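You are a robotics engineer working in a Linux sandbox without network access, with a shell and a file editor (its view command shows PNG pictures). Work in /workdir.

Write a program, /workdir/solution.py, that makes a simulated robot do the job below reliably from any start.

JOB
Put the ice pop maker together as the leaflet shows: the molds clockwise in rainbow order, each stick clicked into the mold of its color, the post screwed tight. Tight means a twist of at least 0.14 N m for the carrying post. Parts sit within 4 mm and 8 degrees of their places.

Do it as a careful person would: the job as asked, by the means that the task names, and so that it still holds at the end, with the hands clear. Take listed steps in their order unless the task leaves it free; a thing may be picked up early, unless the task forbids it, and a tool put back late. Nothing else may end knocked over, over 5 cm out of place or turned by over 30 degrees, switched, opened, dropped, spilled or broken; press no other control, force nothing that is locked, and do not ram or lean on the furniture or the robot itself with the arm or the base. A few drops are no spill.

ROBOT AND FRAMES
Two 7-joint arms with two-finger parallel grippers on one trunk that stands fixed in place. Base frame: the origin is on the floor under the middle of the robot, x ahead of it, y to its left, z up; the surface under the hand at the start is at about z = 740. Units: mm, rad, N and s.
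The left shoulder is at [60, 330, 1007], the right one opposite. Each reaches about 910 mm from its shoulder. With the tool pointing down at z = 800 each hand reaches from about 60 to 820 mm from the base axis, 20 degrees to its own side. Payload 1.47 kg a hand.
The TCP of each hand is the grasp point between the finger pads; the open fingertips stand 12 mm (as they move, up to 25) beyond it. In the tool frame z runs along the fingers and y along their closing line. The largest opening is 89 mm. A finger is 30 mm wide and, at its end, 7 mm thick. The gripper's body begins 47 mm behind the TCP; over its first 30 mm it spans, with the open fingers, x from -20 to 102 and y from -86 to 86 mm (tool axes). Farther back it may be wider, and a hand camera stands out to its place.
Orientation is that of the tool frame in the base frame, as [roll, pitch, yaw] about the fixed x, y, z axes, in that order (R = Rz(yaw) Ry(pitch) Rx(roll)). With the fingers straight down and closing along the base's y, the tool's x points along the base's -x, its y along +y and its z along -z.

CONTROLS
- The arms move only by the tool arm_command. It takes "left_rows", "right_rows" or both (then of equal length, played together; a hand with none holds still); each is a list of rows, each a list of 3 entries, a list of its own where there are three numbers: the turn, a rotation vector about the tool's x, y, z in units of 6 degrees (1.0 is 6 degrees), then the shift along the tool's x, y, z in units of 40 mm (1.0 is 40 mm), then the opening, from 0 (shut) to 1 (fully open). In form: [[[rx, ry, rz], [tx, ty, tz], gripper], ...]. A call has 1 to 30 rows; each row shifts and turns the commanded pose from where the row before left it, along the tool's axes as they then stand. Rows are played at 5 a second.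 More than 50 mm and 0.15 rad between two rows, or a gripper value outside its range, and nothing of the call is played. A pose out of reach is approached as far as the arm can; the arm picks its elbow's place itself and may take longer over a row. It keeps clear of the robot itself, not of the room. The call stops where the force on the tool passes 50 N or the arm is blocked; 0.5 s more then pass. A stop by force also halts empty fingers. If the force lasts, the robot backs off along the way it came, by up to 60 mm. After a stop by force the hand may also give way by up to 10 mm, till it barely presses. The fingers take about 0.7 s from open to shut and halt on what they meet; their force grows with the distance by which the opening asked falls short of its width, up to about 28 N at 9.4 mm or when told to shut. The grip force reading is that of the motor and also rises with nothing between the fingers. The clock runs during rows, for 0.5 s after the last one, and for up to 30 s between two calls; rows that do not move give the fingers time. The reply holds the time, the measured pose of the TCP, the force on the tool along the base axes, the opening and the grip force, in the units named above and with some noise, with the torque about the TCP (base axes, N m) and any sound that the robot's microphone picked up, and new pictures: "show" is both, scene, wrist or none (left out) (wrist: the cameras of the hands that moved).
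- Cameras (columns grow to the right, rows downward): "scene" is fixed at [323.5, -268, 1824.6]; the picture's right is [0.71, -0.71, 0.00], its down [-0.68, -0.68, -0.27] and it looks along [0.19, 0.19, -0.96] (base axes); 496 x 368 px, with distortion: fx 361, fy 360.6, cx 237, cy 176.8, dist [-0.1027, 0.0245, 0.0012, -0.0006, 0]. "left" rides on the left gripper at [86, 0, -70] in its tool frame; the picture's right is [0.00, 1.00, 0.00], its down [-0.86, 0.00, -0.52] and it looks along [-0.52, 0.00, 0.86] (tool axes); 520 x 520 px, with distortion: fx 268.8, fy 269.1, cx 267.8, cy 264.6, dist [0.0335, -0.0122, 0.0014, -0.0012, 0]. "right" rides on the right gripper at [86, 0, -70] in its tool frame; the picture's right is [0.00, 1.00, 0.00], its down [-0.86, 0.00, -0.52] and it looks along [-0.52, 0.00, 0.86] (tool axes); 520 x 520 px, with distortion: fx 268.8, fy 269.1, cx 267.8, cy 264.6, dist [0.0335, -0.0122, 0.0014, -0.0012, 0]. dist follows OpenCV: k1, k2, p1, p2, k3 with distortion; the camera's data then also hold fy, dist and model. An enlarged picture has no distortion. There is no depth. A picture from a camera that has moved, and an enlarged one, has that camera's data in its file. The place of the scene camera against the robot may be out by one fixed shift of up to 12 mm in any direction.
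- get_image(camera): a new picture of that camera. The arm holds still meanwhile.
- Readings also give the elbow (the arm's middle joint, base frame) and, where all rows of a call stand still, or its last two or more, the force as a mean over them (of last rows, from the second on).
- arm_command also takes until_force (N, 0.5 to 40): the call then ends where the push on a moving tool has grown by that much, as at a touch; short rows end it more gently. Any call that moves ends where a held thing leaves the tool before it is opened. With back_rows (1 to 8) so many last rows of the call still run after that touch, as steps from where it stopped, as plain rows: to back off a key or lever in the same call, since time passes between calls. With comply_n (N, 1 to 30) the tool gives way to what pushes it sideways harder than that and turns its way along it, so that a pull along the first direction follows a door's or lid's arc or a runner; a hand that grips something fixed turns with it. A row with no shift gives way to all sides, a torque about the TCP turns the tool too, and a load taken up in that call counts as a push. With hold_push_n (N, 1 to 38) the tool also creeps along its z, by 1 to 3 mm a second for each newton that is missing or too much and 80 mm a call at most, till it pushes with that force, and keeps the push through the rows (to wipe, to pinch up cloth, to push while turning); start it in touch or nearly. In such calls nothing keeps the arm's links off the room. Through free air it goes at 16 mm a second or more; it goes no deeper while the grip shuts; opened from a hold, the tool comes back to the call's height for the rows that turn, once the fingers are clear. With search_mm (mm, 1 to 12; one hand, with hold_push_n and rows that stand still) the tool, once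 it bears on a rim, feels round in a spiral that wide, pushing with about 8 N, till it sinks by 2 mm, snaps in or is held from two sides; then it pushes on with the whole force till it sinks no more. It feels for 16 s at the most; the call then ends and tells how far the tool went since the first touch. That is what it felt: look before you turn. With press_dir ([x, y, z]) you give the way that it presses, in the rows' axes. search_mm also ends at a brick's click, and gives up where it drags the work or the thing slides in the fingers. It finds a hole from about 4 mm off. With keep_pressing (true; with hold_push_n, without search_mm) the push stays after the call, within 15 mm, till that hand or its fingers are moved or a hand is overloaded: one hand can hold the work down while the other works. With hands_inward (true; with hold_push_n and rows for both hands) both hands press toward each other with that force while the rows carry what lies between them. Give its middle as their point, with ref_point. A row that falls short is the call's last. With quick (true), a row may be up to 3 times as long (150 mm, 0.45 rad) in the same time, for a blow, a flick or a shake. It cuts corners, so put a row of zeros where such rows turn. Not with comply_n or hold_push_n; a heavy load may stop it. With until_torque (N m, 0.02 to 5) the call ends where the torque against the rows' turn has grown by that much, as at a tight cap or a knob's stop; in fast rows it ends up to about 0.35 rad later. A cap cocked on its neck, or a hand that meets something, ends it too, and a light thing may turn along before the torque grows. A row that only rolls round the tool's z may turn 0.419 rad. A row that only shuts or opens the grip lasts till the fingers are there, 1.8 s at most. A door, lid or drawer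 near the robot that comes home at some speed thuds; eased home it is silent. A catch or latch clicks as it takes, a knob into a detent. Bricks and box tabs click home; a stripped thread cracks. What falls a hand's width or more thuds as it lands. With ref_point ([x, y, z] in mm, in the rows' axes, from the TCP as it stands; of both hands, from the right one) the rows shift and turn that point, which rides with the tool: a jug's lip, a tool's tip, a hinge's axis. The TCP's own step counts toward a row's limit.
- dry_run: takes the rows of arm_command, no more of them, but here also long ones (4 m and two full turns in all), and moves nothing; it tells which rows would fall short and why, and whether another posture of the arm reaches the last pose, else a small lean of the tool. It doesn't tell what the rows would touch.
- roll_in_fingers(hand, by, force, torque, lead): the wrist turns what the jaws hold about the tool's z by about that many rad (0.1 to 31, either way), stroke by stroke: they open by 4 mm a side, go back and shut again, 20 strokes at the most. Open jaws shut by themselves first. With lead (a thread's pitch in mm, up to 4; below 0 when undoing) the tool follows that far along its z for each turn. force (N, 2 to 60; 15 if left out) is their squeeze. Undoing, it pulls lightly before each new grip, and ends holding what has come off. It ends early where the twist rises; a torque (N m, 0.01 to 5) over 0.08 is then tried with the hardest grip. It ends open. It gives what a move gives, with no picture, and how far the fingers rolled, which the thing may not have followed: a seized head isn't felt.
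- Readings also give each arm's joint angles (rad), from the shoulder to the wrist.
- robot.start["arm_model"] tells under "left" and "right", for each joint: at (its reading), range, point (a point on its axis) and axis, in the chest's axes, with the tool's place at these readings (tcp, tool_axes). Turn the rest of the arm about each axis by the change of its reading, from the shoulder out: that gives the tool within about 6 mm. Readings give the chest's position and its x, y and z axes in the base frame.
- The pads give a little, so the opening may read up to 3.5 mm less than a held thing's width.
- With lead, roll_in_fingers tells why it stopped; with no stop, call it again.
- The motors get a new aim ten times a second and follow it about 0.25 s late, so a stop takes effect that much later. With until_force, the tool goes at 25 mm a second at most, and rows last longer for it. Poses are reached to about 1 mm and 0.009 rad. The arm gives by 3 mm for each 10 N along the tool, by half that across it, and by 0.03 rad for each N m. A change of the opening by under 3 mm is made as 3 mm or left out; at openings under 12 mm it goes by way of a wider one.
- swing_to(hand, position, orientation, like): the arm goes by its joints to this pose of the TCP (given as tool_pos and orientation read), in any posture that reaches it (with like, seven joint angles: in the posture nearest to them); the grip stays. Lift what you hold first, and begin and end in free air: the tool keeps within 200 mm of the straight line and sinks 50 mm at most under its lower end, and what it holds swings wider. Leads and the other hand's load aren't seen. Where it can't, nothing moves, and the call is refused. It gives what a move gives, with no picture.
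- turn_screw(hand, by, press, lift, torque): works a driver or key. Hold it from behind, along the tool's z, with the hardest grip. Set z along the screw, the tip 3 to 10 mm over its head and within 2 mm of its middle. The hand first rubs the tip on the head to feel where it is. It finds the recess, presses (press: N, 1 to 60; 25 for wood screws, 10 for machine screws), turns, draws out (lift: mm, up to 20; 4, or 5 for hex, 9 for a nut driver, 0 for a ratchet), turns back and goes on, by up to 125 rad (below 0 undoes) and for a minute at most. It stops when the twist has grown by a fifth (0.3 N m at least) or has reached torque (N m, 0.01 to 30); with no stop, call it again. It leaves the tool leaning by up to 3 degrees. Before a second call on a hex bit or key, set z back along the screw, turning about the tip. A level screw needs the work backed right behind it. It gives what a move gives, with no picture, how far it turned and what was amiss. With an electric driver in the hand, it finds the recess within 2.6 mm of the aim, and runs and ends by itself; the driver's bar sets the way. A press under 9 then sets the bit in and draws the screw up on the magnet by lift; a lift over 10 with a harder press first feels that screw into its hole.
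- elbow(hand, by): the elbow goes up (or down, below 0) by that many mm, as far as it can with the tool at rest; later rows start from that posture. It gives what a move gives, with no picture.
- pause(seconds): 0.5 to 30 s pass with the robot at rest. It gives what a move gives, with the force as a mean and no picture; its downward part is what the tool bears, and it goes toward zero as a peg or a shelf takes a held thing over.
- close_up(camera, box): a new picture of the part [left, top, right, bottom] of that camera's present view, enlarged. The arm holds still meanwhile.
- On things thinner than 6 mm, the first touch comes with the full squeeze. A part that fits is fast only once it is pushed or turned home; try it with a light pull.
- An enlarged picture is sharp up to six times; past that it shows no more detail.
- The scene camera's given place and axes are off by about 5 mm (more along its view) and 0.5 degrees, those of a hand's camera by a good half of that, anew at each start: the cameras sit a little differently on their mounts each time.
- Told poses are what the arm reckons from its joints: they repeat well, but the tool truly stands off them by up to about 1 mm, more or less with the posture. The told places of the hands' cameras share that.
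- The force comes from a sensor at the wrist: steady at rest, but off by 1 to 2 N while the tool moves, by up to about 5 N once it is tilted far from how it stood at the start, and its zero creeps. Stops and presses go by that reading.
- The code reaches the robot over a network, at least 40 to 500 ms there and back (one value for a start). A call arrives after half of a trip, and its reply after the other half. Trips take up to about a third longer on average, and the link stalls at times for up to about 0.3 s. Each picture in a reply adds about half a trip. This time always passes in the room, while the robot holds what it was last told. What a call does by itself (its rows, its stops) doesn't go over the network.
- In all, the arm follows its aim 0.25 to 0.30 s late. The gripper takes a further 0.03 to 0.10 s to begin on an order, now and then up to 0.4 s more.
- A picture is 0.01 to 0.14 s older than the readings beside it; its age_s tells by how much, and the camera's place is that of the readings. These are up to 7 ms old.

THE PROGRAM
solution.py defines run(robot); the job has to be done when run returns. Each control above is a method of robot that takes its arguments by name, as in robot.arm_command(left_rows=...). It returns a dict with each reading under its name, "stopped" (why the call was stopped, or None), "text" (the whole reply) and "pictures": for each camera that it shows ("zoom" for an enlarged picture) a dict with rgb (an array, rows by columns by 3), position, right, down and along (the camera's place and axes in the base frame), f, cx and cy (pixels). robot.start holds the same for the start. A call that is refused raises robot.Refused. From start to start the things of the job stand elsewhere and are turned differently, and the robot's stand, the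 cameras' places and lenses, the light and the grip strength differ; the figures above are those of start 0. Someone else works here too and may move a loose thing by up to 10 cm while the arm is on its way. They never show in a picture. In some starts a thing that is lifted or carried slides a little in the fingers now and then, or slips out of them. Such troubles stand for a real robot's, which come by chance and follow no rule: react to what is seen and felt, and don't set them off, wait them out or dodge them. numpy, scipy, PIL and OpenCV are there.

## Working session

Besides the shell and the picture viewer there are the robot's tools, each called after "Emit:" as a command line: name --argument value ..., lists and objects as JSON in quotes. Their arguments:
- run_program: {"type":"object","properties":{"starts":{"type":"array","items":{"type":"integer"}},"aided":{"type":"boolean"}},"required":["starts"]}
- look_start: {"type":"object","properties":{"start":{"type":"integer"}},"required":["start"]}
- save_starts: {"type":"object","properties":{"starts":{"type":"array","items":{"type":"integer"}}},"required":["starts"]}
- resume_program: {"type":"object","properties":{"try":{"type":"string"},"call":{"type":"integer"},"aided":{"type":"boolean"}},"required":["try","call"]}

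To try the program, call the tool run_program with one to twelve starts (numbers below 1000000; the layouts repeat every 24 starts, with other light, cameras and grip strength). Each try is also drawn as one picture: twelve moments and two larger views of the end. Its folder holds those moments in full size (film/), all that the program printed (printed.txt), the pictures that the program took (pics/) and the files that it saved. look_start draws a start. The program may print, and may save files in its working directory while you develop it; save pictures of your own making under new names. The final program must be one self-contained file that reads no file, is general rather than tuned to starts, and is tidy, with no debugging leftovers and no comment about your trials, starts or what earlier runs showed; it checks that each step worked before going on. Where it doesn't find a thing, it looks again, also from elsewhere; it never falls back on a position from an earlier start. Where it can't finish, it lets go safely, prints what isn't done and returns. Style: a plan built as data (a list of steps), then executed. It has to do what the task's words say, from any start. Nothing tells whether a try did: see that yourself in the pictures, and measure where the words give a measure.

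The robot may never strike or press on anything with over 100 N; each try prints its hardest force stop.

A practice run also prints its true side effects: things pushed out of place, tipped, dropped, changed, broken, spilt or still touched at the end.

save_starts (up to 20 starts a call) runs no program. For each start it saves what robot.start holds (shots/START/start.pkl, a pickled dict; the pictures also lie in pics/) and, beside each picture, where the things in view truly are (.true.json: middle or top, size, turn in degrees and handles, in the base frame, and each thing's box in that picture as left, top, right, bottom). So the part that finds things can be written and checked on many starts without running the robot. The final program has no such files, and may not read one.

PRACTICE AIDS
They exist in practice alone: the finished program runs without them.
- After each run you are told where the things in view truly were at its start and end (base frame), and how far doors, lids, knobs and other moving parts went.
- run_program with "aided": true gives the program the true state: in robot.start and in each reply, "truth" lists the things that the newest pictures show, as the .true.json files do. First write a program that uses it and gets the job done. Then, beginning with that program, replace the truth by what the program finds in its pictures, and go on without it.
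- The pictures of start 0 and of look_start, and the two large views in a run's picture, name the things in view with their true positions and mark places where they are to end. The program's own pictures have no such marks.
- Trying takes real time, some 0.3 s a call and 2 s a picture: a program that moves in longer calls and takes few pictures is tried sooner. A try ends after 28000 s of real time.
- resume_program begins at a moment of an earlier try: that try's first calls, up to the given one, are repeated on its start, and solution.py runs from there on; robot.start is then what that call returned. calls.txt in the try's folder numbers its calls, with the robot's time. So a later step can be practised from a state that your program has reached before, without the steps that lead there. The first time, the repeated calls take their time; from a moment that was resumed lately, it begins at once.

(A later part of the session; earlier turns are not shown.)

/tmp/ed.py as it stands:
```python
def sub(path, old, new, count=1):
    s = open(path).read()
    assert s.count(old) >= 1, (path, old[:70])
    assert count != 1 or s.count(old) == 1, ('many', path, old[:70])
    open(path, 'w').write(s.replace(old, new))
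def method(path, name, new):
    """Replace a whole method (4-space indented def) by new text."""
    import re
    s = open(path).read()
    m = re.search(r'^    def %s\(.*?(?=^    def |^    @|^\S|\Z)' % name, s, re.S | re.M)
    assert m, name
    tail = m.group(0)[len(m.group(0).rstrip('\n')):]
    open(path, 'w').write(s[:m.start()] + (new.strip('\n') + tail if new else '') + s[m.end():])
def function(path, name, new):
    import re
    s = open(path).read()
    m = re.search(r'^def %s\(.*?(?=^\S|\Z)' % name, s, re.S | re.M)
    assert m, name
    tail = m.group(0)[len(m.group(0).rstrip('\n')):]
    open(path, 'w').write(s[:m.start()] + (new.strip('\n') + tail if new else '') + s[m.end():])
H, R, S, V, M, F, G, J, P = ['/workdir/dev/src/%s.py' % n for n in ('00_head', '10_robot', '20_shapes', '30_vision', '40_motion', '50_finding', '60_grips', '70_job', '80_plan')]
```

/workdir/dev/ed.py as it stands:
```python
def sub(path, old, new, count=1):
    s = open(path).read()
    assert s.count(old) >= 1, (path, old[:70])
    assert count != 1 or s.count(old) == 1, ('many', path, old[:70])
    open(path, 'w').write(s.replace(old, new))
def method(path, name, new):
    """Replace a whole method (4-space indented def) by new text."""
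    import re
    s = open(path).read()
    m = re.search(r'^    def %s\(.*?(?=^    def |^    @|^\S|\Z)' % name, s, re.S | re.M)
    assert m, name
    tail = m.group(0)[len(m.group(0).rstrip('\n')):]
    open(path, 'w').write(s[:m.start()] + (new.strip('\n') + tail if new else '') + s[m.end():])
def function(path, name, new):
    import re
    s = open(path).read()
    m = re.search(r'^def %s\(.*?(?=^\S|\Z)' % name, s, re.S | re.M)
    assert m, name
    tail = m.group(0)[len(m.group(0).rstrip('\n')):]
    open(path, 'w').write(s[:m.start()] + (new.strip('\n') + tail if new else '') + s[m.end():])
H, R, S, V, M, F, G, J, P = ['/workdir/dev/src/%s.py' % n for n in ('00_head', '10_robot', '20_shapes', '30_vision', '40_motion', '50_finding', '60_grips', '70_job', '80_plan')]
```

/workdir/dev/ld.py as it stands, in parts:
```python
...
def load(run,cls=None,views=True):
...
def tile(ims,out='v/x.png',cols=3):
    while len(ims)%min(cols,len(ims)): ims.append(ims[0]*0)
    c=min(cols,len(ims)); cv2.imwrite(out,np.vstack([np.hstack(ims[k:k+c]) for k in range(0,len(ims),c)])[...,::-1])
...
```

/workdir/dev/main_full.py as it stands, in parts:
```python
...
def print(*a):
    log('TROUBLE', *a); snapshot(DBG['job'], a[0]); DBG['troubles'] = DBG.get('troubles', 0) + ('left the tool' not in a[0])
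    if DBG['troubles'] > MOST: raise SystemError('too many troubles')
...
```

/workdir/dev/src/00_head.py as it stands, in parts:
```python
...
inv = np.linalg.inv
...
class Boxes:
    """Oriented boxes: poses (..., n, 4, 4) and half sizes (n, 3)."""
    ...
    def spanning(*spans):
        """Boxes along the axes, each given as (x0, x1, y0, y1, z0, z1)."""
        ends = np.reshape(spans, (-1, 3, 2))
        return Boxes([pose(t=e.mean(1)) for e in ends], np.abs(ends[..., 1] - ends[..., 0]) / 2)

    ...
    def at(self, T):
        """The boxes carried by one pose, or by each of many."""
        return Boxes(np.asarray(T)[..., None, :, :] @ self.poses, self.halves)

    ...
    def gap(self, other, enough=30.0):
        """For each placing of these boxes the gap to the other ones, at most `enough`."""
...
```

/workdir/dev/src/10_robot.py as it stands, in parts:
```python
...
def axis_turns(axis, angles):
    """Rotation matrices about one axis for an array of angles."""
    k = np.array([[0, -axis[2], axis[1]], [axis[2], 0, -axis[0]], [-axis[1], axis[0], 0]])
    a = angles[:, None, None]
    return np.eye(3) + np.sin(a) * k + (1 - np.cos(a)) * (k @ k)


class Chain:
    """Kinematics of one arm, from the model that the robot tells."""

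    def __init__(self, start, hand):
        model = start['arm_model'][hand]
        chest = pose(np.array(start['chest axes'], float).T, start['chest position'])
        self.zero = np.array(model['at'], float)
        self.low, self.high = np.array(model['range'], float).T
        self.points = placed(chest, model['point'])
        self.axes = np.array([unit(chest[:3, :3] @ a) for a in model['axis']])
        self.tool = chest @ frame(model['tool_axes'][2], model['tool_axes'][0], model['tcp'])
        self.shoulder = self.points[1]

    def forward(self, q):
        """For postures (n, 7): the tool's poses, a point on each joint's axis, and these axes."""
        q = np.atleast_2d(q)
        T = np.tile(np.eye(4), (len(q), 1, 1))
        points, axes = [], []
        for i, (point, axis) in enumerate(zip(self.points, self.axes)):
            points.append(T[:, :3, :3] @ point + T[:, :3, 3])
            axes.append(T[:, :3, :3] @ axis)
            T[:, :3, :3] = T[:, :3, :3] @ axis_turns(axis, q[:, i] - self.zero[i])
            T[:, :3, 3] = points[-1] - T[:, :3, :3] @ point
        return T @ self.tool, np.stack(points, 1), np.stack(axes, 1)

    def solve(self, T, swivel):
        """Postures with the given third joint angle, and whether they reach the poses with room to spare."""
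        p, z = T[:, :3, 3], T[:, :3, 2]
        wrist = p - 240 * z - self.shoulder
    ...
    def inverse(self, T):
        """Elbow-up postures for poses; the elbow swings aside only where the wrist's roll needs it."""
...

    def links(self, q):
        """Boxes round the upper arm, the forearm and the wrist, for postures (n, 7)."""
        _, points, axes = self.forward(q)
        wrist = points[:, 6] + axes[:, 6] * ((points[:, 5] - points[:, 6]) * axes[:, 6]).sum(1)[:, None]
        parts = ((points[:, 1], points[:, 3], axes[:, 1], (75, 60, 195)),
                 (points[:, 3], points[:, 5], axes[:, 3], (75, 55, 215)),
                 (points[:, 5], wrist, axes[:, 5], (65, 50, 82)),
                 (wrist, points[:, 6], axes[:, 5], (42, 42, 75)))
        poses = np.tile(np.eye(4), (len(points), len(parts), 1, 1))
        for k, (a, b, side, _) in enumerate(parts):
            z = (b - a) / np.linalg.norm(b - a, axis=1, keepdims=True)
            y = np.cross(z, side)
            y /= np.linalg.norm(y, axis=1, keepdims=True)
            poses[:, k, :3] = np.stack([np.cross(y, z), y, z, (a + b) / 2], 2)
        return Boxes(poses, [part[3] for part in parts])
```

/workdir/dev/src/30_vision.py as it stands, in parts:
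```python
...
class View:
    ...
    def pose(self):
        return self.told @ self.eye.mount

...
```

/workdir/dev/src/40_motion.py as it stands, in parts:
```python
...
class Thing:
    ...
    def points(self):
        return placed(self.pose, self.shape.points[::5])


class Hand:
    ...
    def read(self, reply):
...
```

```bash
cd /workdir && cat dev/src/70_job.py dev/src/80_plan.py
```

```text
# ---------------------------------------------------------------- handling the things

THREAD_PITCH, TIGHT, KNOB_OPENING, CLICK_FORCE = 2.0, 0.2, 44.0, 40.0
# Heights over the seat: from where a part goes down slowly, and below which it is past the rim.
DESCENT = {POST: (15, 8), MOLD: (5, 4), STICK: (11, 4.8)}


class Job(Planner):
    """The skills of which the job is made."""

    def __init__(self, robot):
        super().__init__(robot)
        self.stand_in_doubt = True

    def approach(self, hand, T):
        """Goes on to a pose, feeling for anything in the way."""
        if self.glide(hand, T, 6, until_force=6)['stopped']:
            if apart(hand.pose, T)[0] > 3.5:
                self.glide(hand, hand.pose @ shift(z=-50))
                raise Trouble(f'the {hand.name} hand touched something on its way')
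            self.glide(hand, hand.pose @ shift(z=-0.8))

    def close_on(self, hand, thing, grip):
        self.set_fingers(hand, 0)
        if not max(grip.width - 6, 0.3) < hand.gap < grip.width + 5:
            self.let_go(hand, grip.opening)
            raise Trouble(f'the {hand.name} hand missed the {thing.name}')
        hand.held, hand.grip, hand.width = thing, inv(thing.pose) @ hand.pose, grip.width

    def let_go(self, hand, opening=None):
        """Opens a little and draws the hand back along its fingers."""
        hand.held = None
        self.set_fingers(hand, opening or max(hand.width + 10, 13))
        self.glide(hand, hand.pose @ shift(z=-BACK), 20)

    def notice_loss(self, hand):
        """Tells whether the hand has lost its part, which is then taken to lie below it."""
        if hand.held in self.parts and hand.gap < max(hand.width - 6, 0.3):
            part, hand.held = hand.held, None
            part.pose = shift(z=TABLE_Z + 20 - part.pose[2, 3]) @ part.pose
            return True
        return False

    def check_hold(self, hand):
        part = hand.held
        if self.notice_loss(hand):
            raise Trouble(f'the {part.name} slipped out of the {hand.name} hand')

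    def behold(self, hand, lookers, *others):
        """Makes sure that the hand still has its part, and sees how it sits in the fingers. Gives the views."""
        self.check_hold(hand)
        views = [self.look(looker, np.vstack([thing.points for thing in (hand.held, *others)])) for looker in lookers]
        if not self.measure_grip(hand, views):
            raise Trouble(f'the {hand.held.name} is not seen in the {hand.name} hand')
        return views

    def still_there(self, hand, thing):
        """Looks whether a thing is where it was seen; if the camera is too low or blocked to tell, it is taken to be."""
        before, view = thing.pose, self.look(hand)
        if view.pose[2, 3] < TABLE_Z + 75:
            return True
        self.notice_changes(view)
        in_sight = view.shows(placed(before, thing.shape.points), self.screens(thing)).mean() > 0.4
        return thing.pose is before and not (in_sight and self.shown(thing, view) < POOR)

    def take(self, hand, thing, grip):
        """Grips a thing where it was seen, looking on the way whether it is still there."""
        T = thing.pose @ grip.tool
        self.shunned.append(T)
        self.go(hand, T @ WAY_IN[-1])
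        self.set_fingers(hand, grip.opening)
        if not self.still_there(hand, thing):
            raise Trouble(f'the {thing.name} is not where it was')
        self.approach(hand, T)
        if not self.still_there(hand, thing):
            self.glide(hand, T @ WAY_IN[-1], 15)
            raise Trouble(f'the {thing.name} is not where it was')
        self.close_on(hand, thing, grip)
        self.shunned.pop()

    def pick(self, part):
        self.locate(part)
        self.ready_stand()
        hand, grip = self.choose_pick(part)
        self.park(hand.other)
        self.take(hand, part, grip)
        hand.grip = grip.tool
        self.glide(hand, WAY_UP[-1] @ hand.pose, 15)
        return hand

    def pass_on(self, giver, grip, meeting):
        """Hands a part over in the air and gives the hand that has it then."""
        part, taker = giver.held, giver.other
        self.park(taker)
        self.go(giver, meeting @ giver.grip)
        self.check_hold(giver)
        if not self.travel(taker, part.pose @ grip.tool @ shift(z=-BACK - 30)):
            self.go(taker, part.pose @ grip.tool @ WAY_IN[-1])
        self.set_fingers(taker, max(grip.opening, 60))
        planned = part.pose
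        self.behold(giver, self.hands)
        if apart(planned, part.pose)[0] > 15 or not self.passes(Grip(giver.grip, giver.width), [grip]):
            self.park(taker)
            return giver
        taker.opening = grip.opening
        self.glide(taker, part.pose @ grip.tool @ WAY_IN[-1], still=3)
        self.approach(taker, part.pose @ grip.tool)
        self.close_on(taker, part, grip)
        self.let_go(giver)
        giver.opening = FULL_GAP
        self.glide(giver, giver.pose @ shift(z=-30), still=2)
        self.behold(taker, self.hands)
        self.park(giver)
        return taker

    def fetch(self, part):
        """Gets the part into a hand that can set it in, and gives that hand."""
        hand = next((hand for hand in self.hands if hand.held is part), None) or self.pick(part)
        self.check_hold(hand)
        self.ready_stand()
        for _ in range(5):
            cost, step = self.route(hand, part, Grip(hand.grip, hand.width), 2, {})
            if step is None:
                break
            hand = self.pass_on(hand, *step)
        if step is not None or cost == np.inf:
            self.put_down(hand)
            raise Trouble(f'the {part.name} could not be set in from that hold')
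        return hand

    def put_down(self, hand):
        self.park(hand.other)
        spot = next((T for T in self.free_spots(hand)[:12] if self.travel(hand, shift(z=60) @ T)), None)
        if spot is None:
            raise Trouble(f'there is no room to put the {hand.held.name} down')
        self.glide(hand, spot, 4, until_force=4)
        self.let_go(hand)

    def ready_stand(self):
        """Makes sure of where the stand is, and slides it to where both hands reach every pocket and can steady it."""
        if self.stand_in_doubt:
            free = [hand for hand in self.hands if not hand.held]
            self.locate_stand(min(free, key=lambda hand: hand is not self.nearer_hand(self.stand)))
            handle = self.post if self.post.done else self.stand
            options = sorted(((grip, hand) for hand in free for grip in self.picks(hand, handle)), key=lambda o: o[0].cost)[:40]
            for move in self.stand_moves():
                if self.post.done or all(self.steadying_grips(hand, move) for hand in free):
                    if np.allclose(move, np.eye(4)) or any(self.slide_stand(hand, handle, grip, move) for grip, hand in options):
                        break
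            self.stand_in_doubt = False

    def slide_stand(self, hand, handle, grip, move):
        """Moves the stand over the table with this grip. Tells whether the grip was fit for it."""
        before, things = self.stand.pose, self.clutter(self.stand, *self.riders())
        path = np.array([between(handle.pose @ grip.tool, move @ handle.pose @ grip.tool, share) for share in np.linspace(0, 1, 8)])
        path = np.vstack([path, path[-1] @ WAY_IN])[None]
        if clearance([grip], path, things)[0] < 5 or not self.reachable(hand, path, things + hand.other.resting_boxes())[0]:
            return False
        self.park(hand.other)
        self.take(hand, handle, grip)
        start = hand.pose
        self.glide(hand, shift(z=3 * (handle is self.post)) @ move @ start, 10, until_force=12)
        self.glide(hand, shift(z=start[2, 3] - hand.pose[2, 3]) @ hand.pose)
        after = hand.pose @ inv(start) @ before
        self.note_stand(shift(*after[:2, 3], before[2, 3]) @ turn('z', yaw_of(after)))
        self.let_go(hand)
        self.locate_stand(hand)
        return True

    def bring_over_seat(self, hand):
        """Carries the held part to above its seat, and gives its turn there."""
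        part = hand.held
        if not hand.other.held:
            self.park(hand.other)
        for _, spin in self.settings(hand, part, [Grip(hand.grip, hand.width)]):
            if self.travel(hand, shift(z=HOVER[part.shape]) @ self.stand.pose @ part.seat @ turn('z', spin) @ hand.grip):
                self.check_hold(hand)
                return turn('z', spin)
        raise Trouble(f'the {part.name} cannot be brought over its seat')

    def watchers(self, hand):
        """Lets the other camera watch the held part from the side, if it can. Gives the hands that watch."""
        part, down = hand.held, shift(z=-HOVER[hand.held.shape])
        points = np.vstack([part.points, placed(shift(z=-35), part.points)])
        points = points[points[:, 2] < part.pose[2, 3]]
        screens = self.screens(part) + hand.arm_boxes() + gripper_boxes(hand.gap).at(down @ hand.pose)
        if hand.other.held or self.find_view(hand.other, points, 260, [self.look(hand)], screens, rolled=0, spread=1.35):
            return self.hands
        return [hand]

    def line_up(self, hand, spin, lookers):
        """Lines the held part up over its seat, and gives the tool's pose for the seat."""
        part = hand.held
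        for _ in range(4):
            views = self.behold(hand, lookers, self.stand)
            if not self.follow_stand(views):
                raise Trouble('the stand is not where it was')
            if not self.settings(hand, part, [Grip(hand.grip, hand.width)]):
                raise Trouble(f'the {part.name} has slid in the fingers')
            seat = self.place_for(part, views) @ spin @ hand.grip
            above = shift(z=HOVER[part.shape]) @ seat
            distance, angle = apart(hand.pose, above)
            self.glide(hand, above, 8)
            if distance < 6 and angle < 0.08:
                return seat
        raise Trouble(f'the {part.name} does not hold still in the fingers')

    def lower(self, hand, seat):
        """Lowers the held part till it touches, slowly at the last. Gives the rest of the way to its seat."""
        if not self.glide(hand, shift(z=DESCENT[hand.held.shape][0]) @ seat, 3, until_force=5)['stopped']:
            self.glide(hand, shift(z=-8) @ seat, 1.5, until_force=4)
        self.check_hold(hand)
        return (hand.pose - seat)[2, 3]

    def feel_way_in(self, hand, seat):
        """Feels round for the opening, where the part has landed on its rim."""
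        down = (hand.pose[:3, :3].T @ -UP).tolist()
        self.play(hand, [[[0, 0, 0], [0, 0, 0]]] * 3, hold_push_n=8, search_mm=4, press_dir=down)
        return (hand.pose - seat)[2, 3]

    def set_in(self, hand):
        """Sets the held part into its seat, as far as it goes without force. Gives the hands that watch."""
        part, spin = hand.held, self.bring_over_seat(hand)
        lookers = self.watchers(hand)
        seat, home = self.line_up(hand, spin, lookers), DESCENT[part.shape][1]
        if self.lower(hand, seat) > home and self.feel_way_in(hand, seat) > home + 2.8:
            raise Trouble(f'the {part.name} caught on a rim')
        return lookers

    def leave_in_seat(self, hand, part, lookers):
        """Lets go after a part was set in, and looks whether it sits as it should."""
        self.let_go(hand)
        self.set_fingers(hand, 75)
        part.seated = True
        self.note_stand(self.stand.pose)
        views = [self.look(looker, np.vstack([part.points, self.stand.points])) for looker in lookers]
        if not (self.follow_stand(views) and self.check_seat(part, views)):
            views = joined(self.locate_stand(looker) for looker in self.hands)
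            if not self.check_seat(part, views):
                raise Trouble(f'the {part.name} does not sit in its place')

    def hold_stand(self, hand):
        """Takes hold of the stand from the side, out of the way of the hand that turns the post."""
        self.locate_stand(hand)
        for grip in self.steadying_grips(hand)[:8]:
            if self.travel(hand, self.stand.pose @ grip.tool @ WAY_IN[-1]):
                return self.take(hand, self.stand, grip)
        raise Trouble('the stand cannot be held')

    def start_post(self):
        """Sets the post on the stud of the steadied stand, and gives the hand that has its knob."""
        hand = self.fetch(self.post)
        self.park(hand)
        self.hold_stand(hand.other)
        self.set_in(hand)
        self.post.seated = True
        return hand

    def retake_post(self):
        """Steadies the stand and grips the knob of the post that already stands on its stud."""
        self.ready_stand()
        hand = next((hand for hand in self.hands[::-1] if self.steadying_grips(hand.other)), self.right)
        self.hold_stand(hand.other)
        for grip, spin in self.settings(hand, self.post, TOP_GRIPS[POST][:1])[:1]:
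            self.take(hand, self.post, Grip(shift(z=3) @ turn('z', spin) @ grip.tool, grip.width))
        if hand.held is not self.post:
            raise Trouble("the post's knob cannot be reached")
        return hand

    def post_is_down(self, hand):
        """Touches the knob from above with shut fingers, to feel whether the post has gone all the way down."""
        top = frame(-UP, hand.pose[:3, 0], placed(self.stand.pose @ self.post.seat, (0, 0, 74 + tip_reach(0))))
        self.glide(hand, shift(z=18) @ top)
        self.set_fingers(hand, 0)
        self.glide(hand, shift(z=-6) @ top, 1.5, until_force=3)
        height = (hand.pose - top)[2, 3]
        self.glide(hand, shift(z=50) @ top)
        return height < 3.2

    def screw_post(self, post):
        """Turns the post down, stroke by stroke on the side away from the steadying hand, till the twist is reached.

        A post that was started before is first turned back by a stroke, in case it is cocked."""
        again = post.seated
        hand = self.retake_post() if again else self.start_post()
        knob = placed(post.pose, (0, 0, 62))
        start = frame(-UP, hand.pose[:3, 0], (knob[0], knob[1], hand.pose[2, 3]))
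        hand.held, tight = None, False
        if again or apart(hand.pose, start)[1] > 0.04:
            self.set_fingers(hand, KNOB_OPENING)
            if again:
                self.glide(hand, start @ turn('z', STROKE))
                self.set_fingers(hand, 0)
            self.glide(hand, start, 5)
        for _ in range(18):
            stopped = self.call('roll_in_fingers', hand=hand.name, by=STROKE, lead=THREAD_PITCH, torque=TIGHT)['stopped']
            hand.opening = hand.gap
            if stopped:
                tight = 'torque asked' in stopped
                break
            start[2, 3] -= THREAD_PITCH * STROKE / (2 * np.pi) * (start[2, 3] - self.stand.pose[2, 3] > 165)
            self.glide(hand, start)
        self.set_fingers(hand, KNOB_OPENING)
        down = self.post_is_down(hand)
        self.park(hand)
        self.leave_in_seat(hand.other, post, [hand.other])
        if not (tight and down):
            raise Trouble('the post is not screwed home')

    def place_mold(self, mold):
        hand = self.fetch(mold)
        self.leave_in_seat(hand, mold, self.set_in(hand))

    def brings_along(self, hand, mold, lookers):
        """Lifts the held stick a little, and tells whether its mold comes along."""
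        low, up = hand.pose, shift(z=10)
        self.glide(hand, up @ low)
        views = [self.look(looker, mold.points) for looker in lookers]
        stays, rises = (support(views, MOLD, mold.cue, T, self.screens(mold), 2.0) for T in (mold.pose, up @ mold.pose))
        self.glide(hand, low, 2, until_force=4)
        return rises > stays

    def place_stick(self, stick):
        """Sets a stick into its mold and presses ever harder till it clicks."""
        hand, snaps = self.fetch(stick), self.snaps
        lookers = self.set_in(hand)
        touch = hand.pose
        for depth in np.arange(3, 30, 1.5):
            if self.snaps > snaps or hand.force[2] > CLICK_FORCE or self.glide(hand, shift(z=-depth) @ touch, 3, still=1)['stopped']:
                break
        self.glide(hand, shift(z=1) @ hand.pose)
        if self.snaps == snaps and not self.brings_along(hand, self.molds[self.sticks.index(stick)], lookers):
            raise Trouble(f'the {stick.name} did not click')
        self.leave_in_seat(hand, stick, lookers)

    def recover(self, unload):
        """After a trouble: sees what is still held, and gets the hands into free air.

        A loose part stays in its hand unless it is to be put down."""
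        self.stand_in_doubt = True
        for hand in sorted(self.hands, key=lambda hand: hand.held is self.stand):
            if hand.held is self.stand or hand.held and hand.held.seated:
                self.let_go(hand)
            self.notice_loss(hand)
            if self.room(hand, hand.joints)[0] < 10:
                self.glide(hand, shift(z=70) @ hand.pose if hand.held else hand.pose @ shift(z=-50), 15)
        order = sorted(self.hands, key=lambda hand: hand.held is not None)
        for _ in range(3):
            stuck = [hand for hand in order if not self.withdraw(hand)]
            for hand in stuck:
                if not self.withdraw(hand):
                    self.glide(hand, shift(z=40) @ hand.pose, 10, until_force=8)
        for hand in self.hands:
            if hand.held and unload:
                self.put_down(hand)
                self.park(hand)

    def inspect(self):
        """Looks the stand over with both cameras; a part that is not seen in its seat is no longer done."""
        views = joined(self.locate_stand(hand) for hand in self.hands)
        covered = [mold for mold, stick in zip(self.molds, self.sticks) if stick.seated]
        for part in self.riders():
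            if part not in covered:
                part.done &= self.check_seat(part, views)


# ---------------------------------------------------------------- the plan

ROUNDS, TRIES = 3, 6


def make_plan(job):
    """The steps in the leaflet's order, each as (what is to be done, the skill, the part, the parts it rests on)."""
    return ([('screw the post tight', job.screw_post, job.post, [])]
            + [(f'put the {mold.name} in its pocket', job.place_mold, mold, []) for mold in job.molds]
            + [(f'click the {stick.name} into its mold', job.place_stick, stick, [mold])
               for mold, stick in zip(job.molds, job.sticks)])


def attempt(job, title, skill, *arguments):
    """Tries a step a few times, and tells whether it worked."""
    for count in range(1, TRIES + 1):
        try:
            skill(*arguments)
            return True
        except (Trouble, job.robot.Refused) as trouble:
            print(f'{title}: {trouble}')
        for _ in range(3):
            try:
                job.recover(unload=count % 2 == 0)
                break
            except (Trouble, job.robot.Refused) as trouble:
                print(f'getting the hands free: {trouble}')
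    return False


def run(robot):
    job = Job(robot)
    plan = make_plan(job)
    if attempt(job, 'find the things', job.survey):
        for _ in range(ROUNDS):
            for title, skill, part, below in plan:
                if not part.done and all(other.done for other in below):
                    part.done = attempt(job, title, skill, part)
            attempt(job, 'look the work over', job.inspect)
            if all(part.done for part in job.parts):
                break
    attempt(job, 'take the hands away', job.recover, True)
    for title, _, part, _ in plan:
        if not part.done:
            print(f'not done: {title}')
```

```bash
cd /workdir && cp -r dev/src dev/bak/src019 && cat > dev/e1.py <<'EOF'
exec(open('dev/ed.py').read())
sub(R, '''class Chain:
    """Kinematics of one arm, from the model that the robot tells."""
''', '''# The arm with its upper arm upright, its forearm level and its tool down: for each box the last joint
# that moves it, and its span from the shoulder (ahead, outward, up).
SQUARE = (0, 0, 0, np.pi / 2, 0, np.pi / 2, 0)
LINKS = ((1, (-50, 50, -135, 48, -50, 200)), (2, (-45, 100, -55, 62, 195, 340)), (3, (8, 175, 45, 128, 248, 415)),
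         (3, (95, 280, -45, 50, 326, 415)), (4, (255, 436, 30, 100, 330, 411)), (5, (353, 513, -62, 62, 329, 412)),
         (5, (429, 513, -42, 42, 270, 330)))


class Chain:
    """Kinematics of one arm, from the model that the robot tells."""
''')
sub(R, '''        self.shoulder = self.points[1]
''', '''        self.shoulder = self.points[1]
        spans = np.reshape([span for _, span in LINKS], (-1, 3, 2)) * np.array([1, np.sign(self.shoulder[1]), 1])[:, None]
        square = Boxes.spanning(*spans).at(pose(chest[:3, :3], self.shoulder))
        self.movers = [joint for joint, _ in LINKS]
        self.shape = Boxes(inv(self.moves(SQUARE)[0, self.movers]) @ square.poses, square.halves)

    def moves(self, q):
        """For postures (n, 7): how the link after each joint is moved from where the model tells it."""
        q = np.atleast_2d(q)
        T = np.tile(np.eye(4), (len(q), 7, 1, 1))
        for i, (point, axis) in enumerate(zip(self.points, self.axes)):
            T[:, i, :3, :3] = axis_turns(axis, q[:, i] - self.zero[i])
            T[:, i, :3, 3] = point - T[:, i, :3, :3] @ point
            if i:
                T[:, i] = T[:, i - 1] @ T[:, i]
        return T
''')
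method(R, 'forward', '''
    def forward(self, q):
        """For postures (n, 7): the tool's poses, a point on each joint's axis, and these axes."""
        T = self.moves(q)
        turns = T[..., :3, :3]
        return T[:, 6] @ self.tool, (turns @ self.points[..., None])[..., 0] + T[..., :3, 3], (turns @ self.axes[..., None])[..., 0]
''')
method(R, 'links', '''
    def links(self, q):
        """Boxes round the arm's links, for postures (n, 7)."""
        return Boxes(self.moves(q)[:, self.movers] @ self.shape.poses, self.shape.halves)
''')
EOF
python3 dev/e1.py && python3 dev/t7.py >/dev/null && python3 -c "
import cv2,numpy as np
a=[cv2.imread('v/arm%d.png'%k) for k in range(8)]
cv2.imwrite('v/x.png',np.hstack([a[2],cv2.resize(a[0],(1121,832))]))
"
cat > dev/t8.py <<'EOF'
exec(open('dev/ld.py').read())
for run,q in (('019_start16',[-.06,.47,-.09,2.15,1.44,1.75,-2.57]),('019_start19',[.38,-.55,-.01,2.48,.93,.75,-1.96])):
    b=load(run); L=b.right.chain.links(np.array(q))
    print(run,[round(float(Boxes(L.poses[0,k:k+1],L.halves[k:k+1]).gap(b.walls,100)[0])) for k in range(len(L.halves))], b.walls.poses[1,1,3]+50)
    print(' rest',b.right.chain.links(b.right.chain.inverse(b.right.rest)[0]).gap(b.walls,100))
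EOF
python3 dev/t8.py; grep -n "blocked" runs/019_start*/log.txt | cut -c1-200
```

```text
019_start16 [100, 81, -1, 65, 60, 61, 100] -496.0
 rest [38.]
019_start19 [67, 28, -15, 97, 100, 100, 100] -496.0
 rest [37.7]
runs/019_start16/log.txt:129:[ 872 #484] stopped swing_to stopped (right hand): the arm was blocked (forearm on something outside); the commanded pose is now the measured one
runs/019_start16/log.txt:130:[ 872 #484] TROUBLE click the blue stick into its mold: the right arm was stopped: stopped (right hand): the arm was blocked (forearm on something outside); the commanded 
runs/019_start16/log.txt:133:[ 891 #493] stopped swing_to stopped (right hand): the arm was blocked; the commanded pose is now the measured one
runs/019_start16/log.txt:134:[ 891 #493] TROUBLE click the blue stick into its mold: the right arm was stopped: stopped (right hand): the arm was blocked; the commanded pose is now the measured one
runs/019_start19/log.txt:109:[ 871 #442] stopped arm_command stopped in row 4 (right hand): the arm was blocked (hand on something outside); the commanded pose is now the measured one
runs/019_start19/log.txt:138:[1039 #538] stopped swing_to stopped (right hand): the arm was blocked (forearm on something outside); the commanded pose is now the measured one
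runs/019_start19/log.txt:139:[1039 #538] TROUBLE click the green stick into its mold: the right arm was stopped: stopped (right hand): the arm was blocked (forearm on something outside); the commanded
runs/019_start20/log.txt:114:[1068 #449] stopped arm_command stopped in row 2 (right hand): the arm was blocked; the commanded pose is now the measured one
runs/019_start20/log.txt:116:[1071 #452] stopped swing_to stopped (right hand): the arm was blocked; the commanded pose is now the measured one
runs/019_start20/log.txt:117:[1071 #452] TROUBLE click the yellow stick into its mold: the right arm was stopped: stopped (right hand): the arm was blocked; the commanded pose is now the measured one
```

View /workdir/v/x.png

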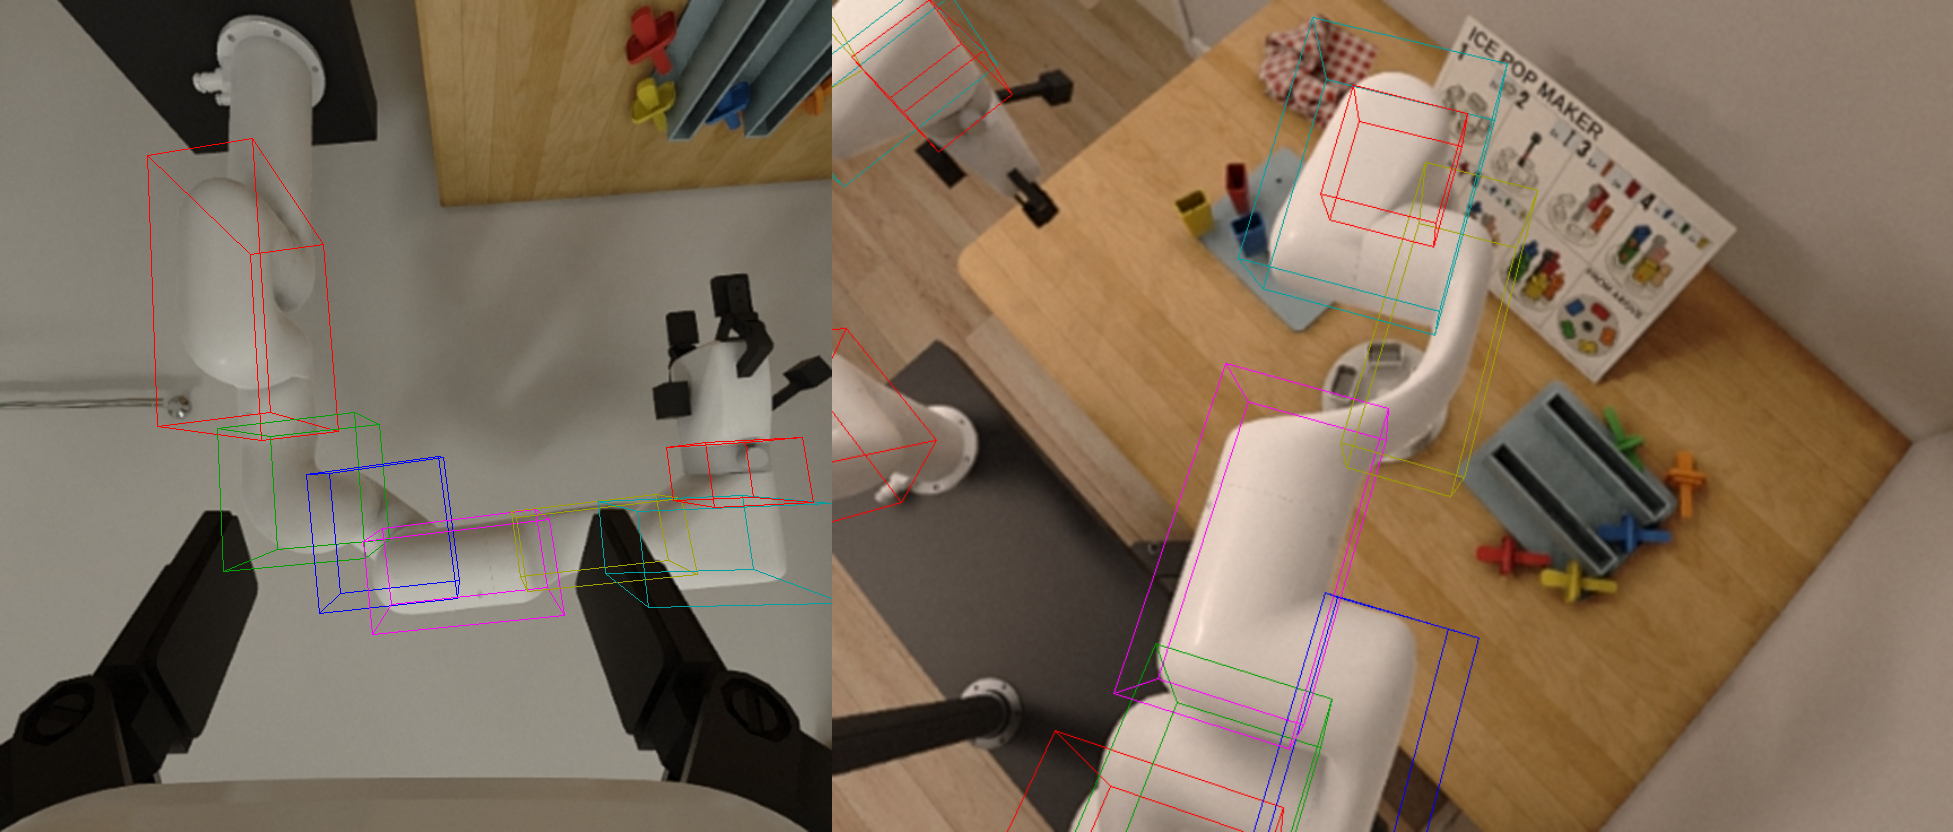

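```bash
cd /workdir
sed -n 95,135p runs/019_start20/log.txt | cut -c1-260; sed -n 436,452p runs/019_start20/calls.txt | cut -c1-260
```

```text
[ 893 #367] pick orange stick right w20 play7 cost0.6 z35 lean75 tilt 15
[ 911 #374] pass right w14 play7 cost0.0 z-21 lean180 [ 440.  -124.8  876.1]
[ 923 #380] grip right [114, 115] gap 19.2 score  0.70 moved [ 0.3 -0.   2.8] [-0.  -0.5  0.1] err [-1.  -2.3 -0.7] tilt 128/128
[ 936 #388] grip left [116, 117] gap 14.1 score  0.72 moved [-0.4  0.7 -0.8] [ 0.  -0.1  0.6] err [-1.  -1.2  0.4] tilt 128/128
[ 940 #389] pass left w20 play6 cost0.0 z26 lean0 [439.4   2.8 940.2]
[ 955 #395] grip left [118, 119] gap 14.1 score  0.73 moved [-0.  -0.3 -0.6] [ 0.3  0.2 -0.3] err [-0.3 -1.   0.2] tilt 90/90
[ 969 #403] grip right [120, 121] gap 19.2 score  0.65 moved [ 0.1 -0.8  1.1] [-0.2 -0.2  0.3] err [ 0.4 -2.  -0.1] tilt 90/90
[ 990 #412] grip right [123, 124] gap 20.1 score  0.69 moved [-0.   0.4 -1. ] [1.4 0.5 0.1] err [-1.1 -0.9  1.7] tilt 2/0
[ 990 #412] stand True [123, 124] [-0.6  1.4  0. ] [-0.   0.  -0.3] err [ 1.  -0.  -0.9] tilt 0/0
[ 990 #412] mold at [ 1.8 -0.2  0.1] [0.  0.  1.6] err [-1.7 -0.5 -0.8] tilt 0/0
[1000 #415] stopped arm_command stopped in row 9 (right hand): touch
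[1000 #415] lowered 3.6 [-1.4 -0.1  1. ]
[1005 #418] heard: snap [-3.4 -2.2 15.9]
[1012 #424] stand True [125, 126] [-0.2  0.1  0. ] [0.  0.  0.3] err [ 1.2  0.1 -0.9] tilt 0/0
[1012 #424] seat orange stick True [125, 126] 0.72 [ 1.3 -0.1  1.7] [-0.3  0.6  0.2] err [-0.3 -0.7 -1.3] tilt 0/0
[1027 #431] located yellow stick err [-1.1  0.1  0.6] tilt 90/90 ['127:0.88', '128:0.85']
[1027 #431] pick yellow stick right w14 play7 cost5.2 z-34 lean110 tilt 24
[1046 #438] pass right w20 play6 cost0.0 z26 lean0 [443.3   4.1 933.3]
[1054 #443] grip right [131, 132] gap 14.4 score  0.83 moved [-0.3 -0.5  2.6] [-0.  -0.1 -0.5] err [-1.1  2.   0.7] tilt 59/59
[1068 #449] stopped arm_command stopped in row 2 (right hand): the arm was blocked; the commanded pose is now the measured one
[1068 #451] grip left [133, 134] gap 19.2 score  0.71 moved [ 0.3 -0.5 -0.1] [ 0.2  0.2 -0.4] err [-1.1  1.8  0.2] tilt 59/59
[1071 #452] stopped swing_to stopped (right hand): the arm was blocked; the commanded pose is now the measured one
[1071 #452] TROUBLE click the yellow stick into its mold: the right arm was stopped: stopped (right hand): the arm was blocked; the commanded pose is now the measured one
[1081 #456] stand True [135] [ 1.2 -3.1  0. ] [-0.   0.   0.2] err [-2.1  0.2 -0.9] tilt 0/0
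[1097 #463] grip left [137, 138] gap 20.4 score  0.66 moved [-0.6  0.2 -1.4] [-0.7  0.5  0.6] err [-1.1 -1.1  1.5] tilt 1/1
[1097 #463] stand False [137, 138] [ 0.  0. -0.] [-0. -0.  0.] err [-2.1  0.2 -0.9] tilt 0/0
[1097 #463] TROUBLE click the yellow stick into its mold: the stand is not where it was
[1107 #466] PUT DOWN yellow stick
[1132 #476] located yellow stick err [ 0.3 -0.8 -0.4] tilt 106/106 ['139:0.83', '140:0.82']
[1136 #478] stand True [141] [-0.9  2.6  0. ] [0.  0.  0.1] err [ 0.6  0.1 -0.9] tilt 0/0
[1136 #478] pick yellow stick left w14 play7 cost0.0 z-22 lean105 tilt 1
[1156 #485] pass left w20 play6 cost0.0 z26 lean0 [440.    1.9 930.6]
[1164 #490] grip left [144, 145] gap 14.1 score  0.68 moved [ 0.7 -0.1 -2.7] [0.2 1.5 0.3] err [-0.9  1.3  0.7] tilt 52/52
[1178 #498] grip right [146, 147] gap 19.2 score  0.65 moved [-0.4 -0.5  0.5] [-0.4  0.  -0.6] err [-1.2  1.3  1.3] tilt 53/52
[1192 #506] grip right [149, 150] gap 20.1 score  0.70 moved [ 1.1  1.  -0.4] [ 3.4 -1.4  0.2] err [-0.  -0.   0.4] tilt 4/2
[1192 #506] stand True [149, 150] [ 1.6 -0.8  0. ] [ 0.   0.  -0.5] err [-0.7 -1.1 -0.9] tilt 0/0
[1192 #506] mold at [ 0.8  0.2 -0. ] [-0.   0.   0.2] err [-1.4  0.3 -0.7] tilt 0/0
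[1204 #509] stopped arm_command stopped in row 10 (right hand): touch
[1204 #509] lowered 2.8 [-0.8 -0.1  1.1]
[1211 #513] heard: snap [-2.4 -3.3 24.8]
[1218 #519] stand True [151, 152] [ 0.2 -0.1  0. ] [ 0.   0.  -0.1] err [-0.9 -2.2 -0.9] tilt 0/0
436 1044.3 s arm_command
437 1046.4 s arm_command
438 1049.3 s swing_to
439 1052.1 s swing_to
440 1054.0 s arm_command
441 1054.5 s close_up
442 1055.2 s close_up
443 1057.4 s arm_command
444 1061.1 s arm_command
445 1062.8 s arm_command
446 1064.4 s arm_command
447 1066.2 s arm_command
448 1067.5 s arm_command
449 1067.9 s close_up
450 1068.6 s close_up
451 1070.7 s swing_to
452 1074.7 s swing_to
```

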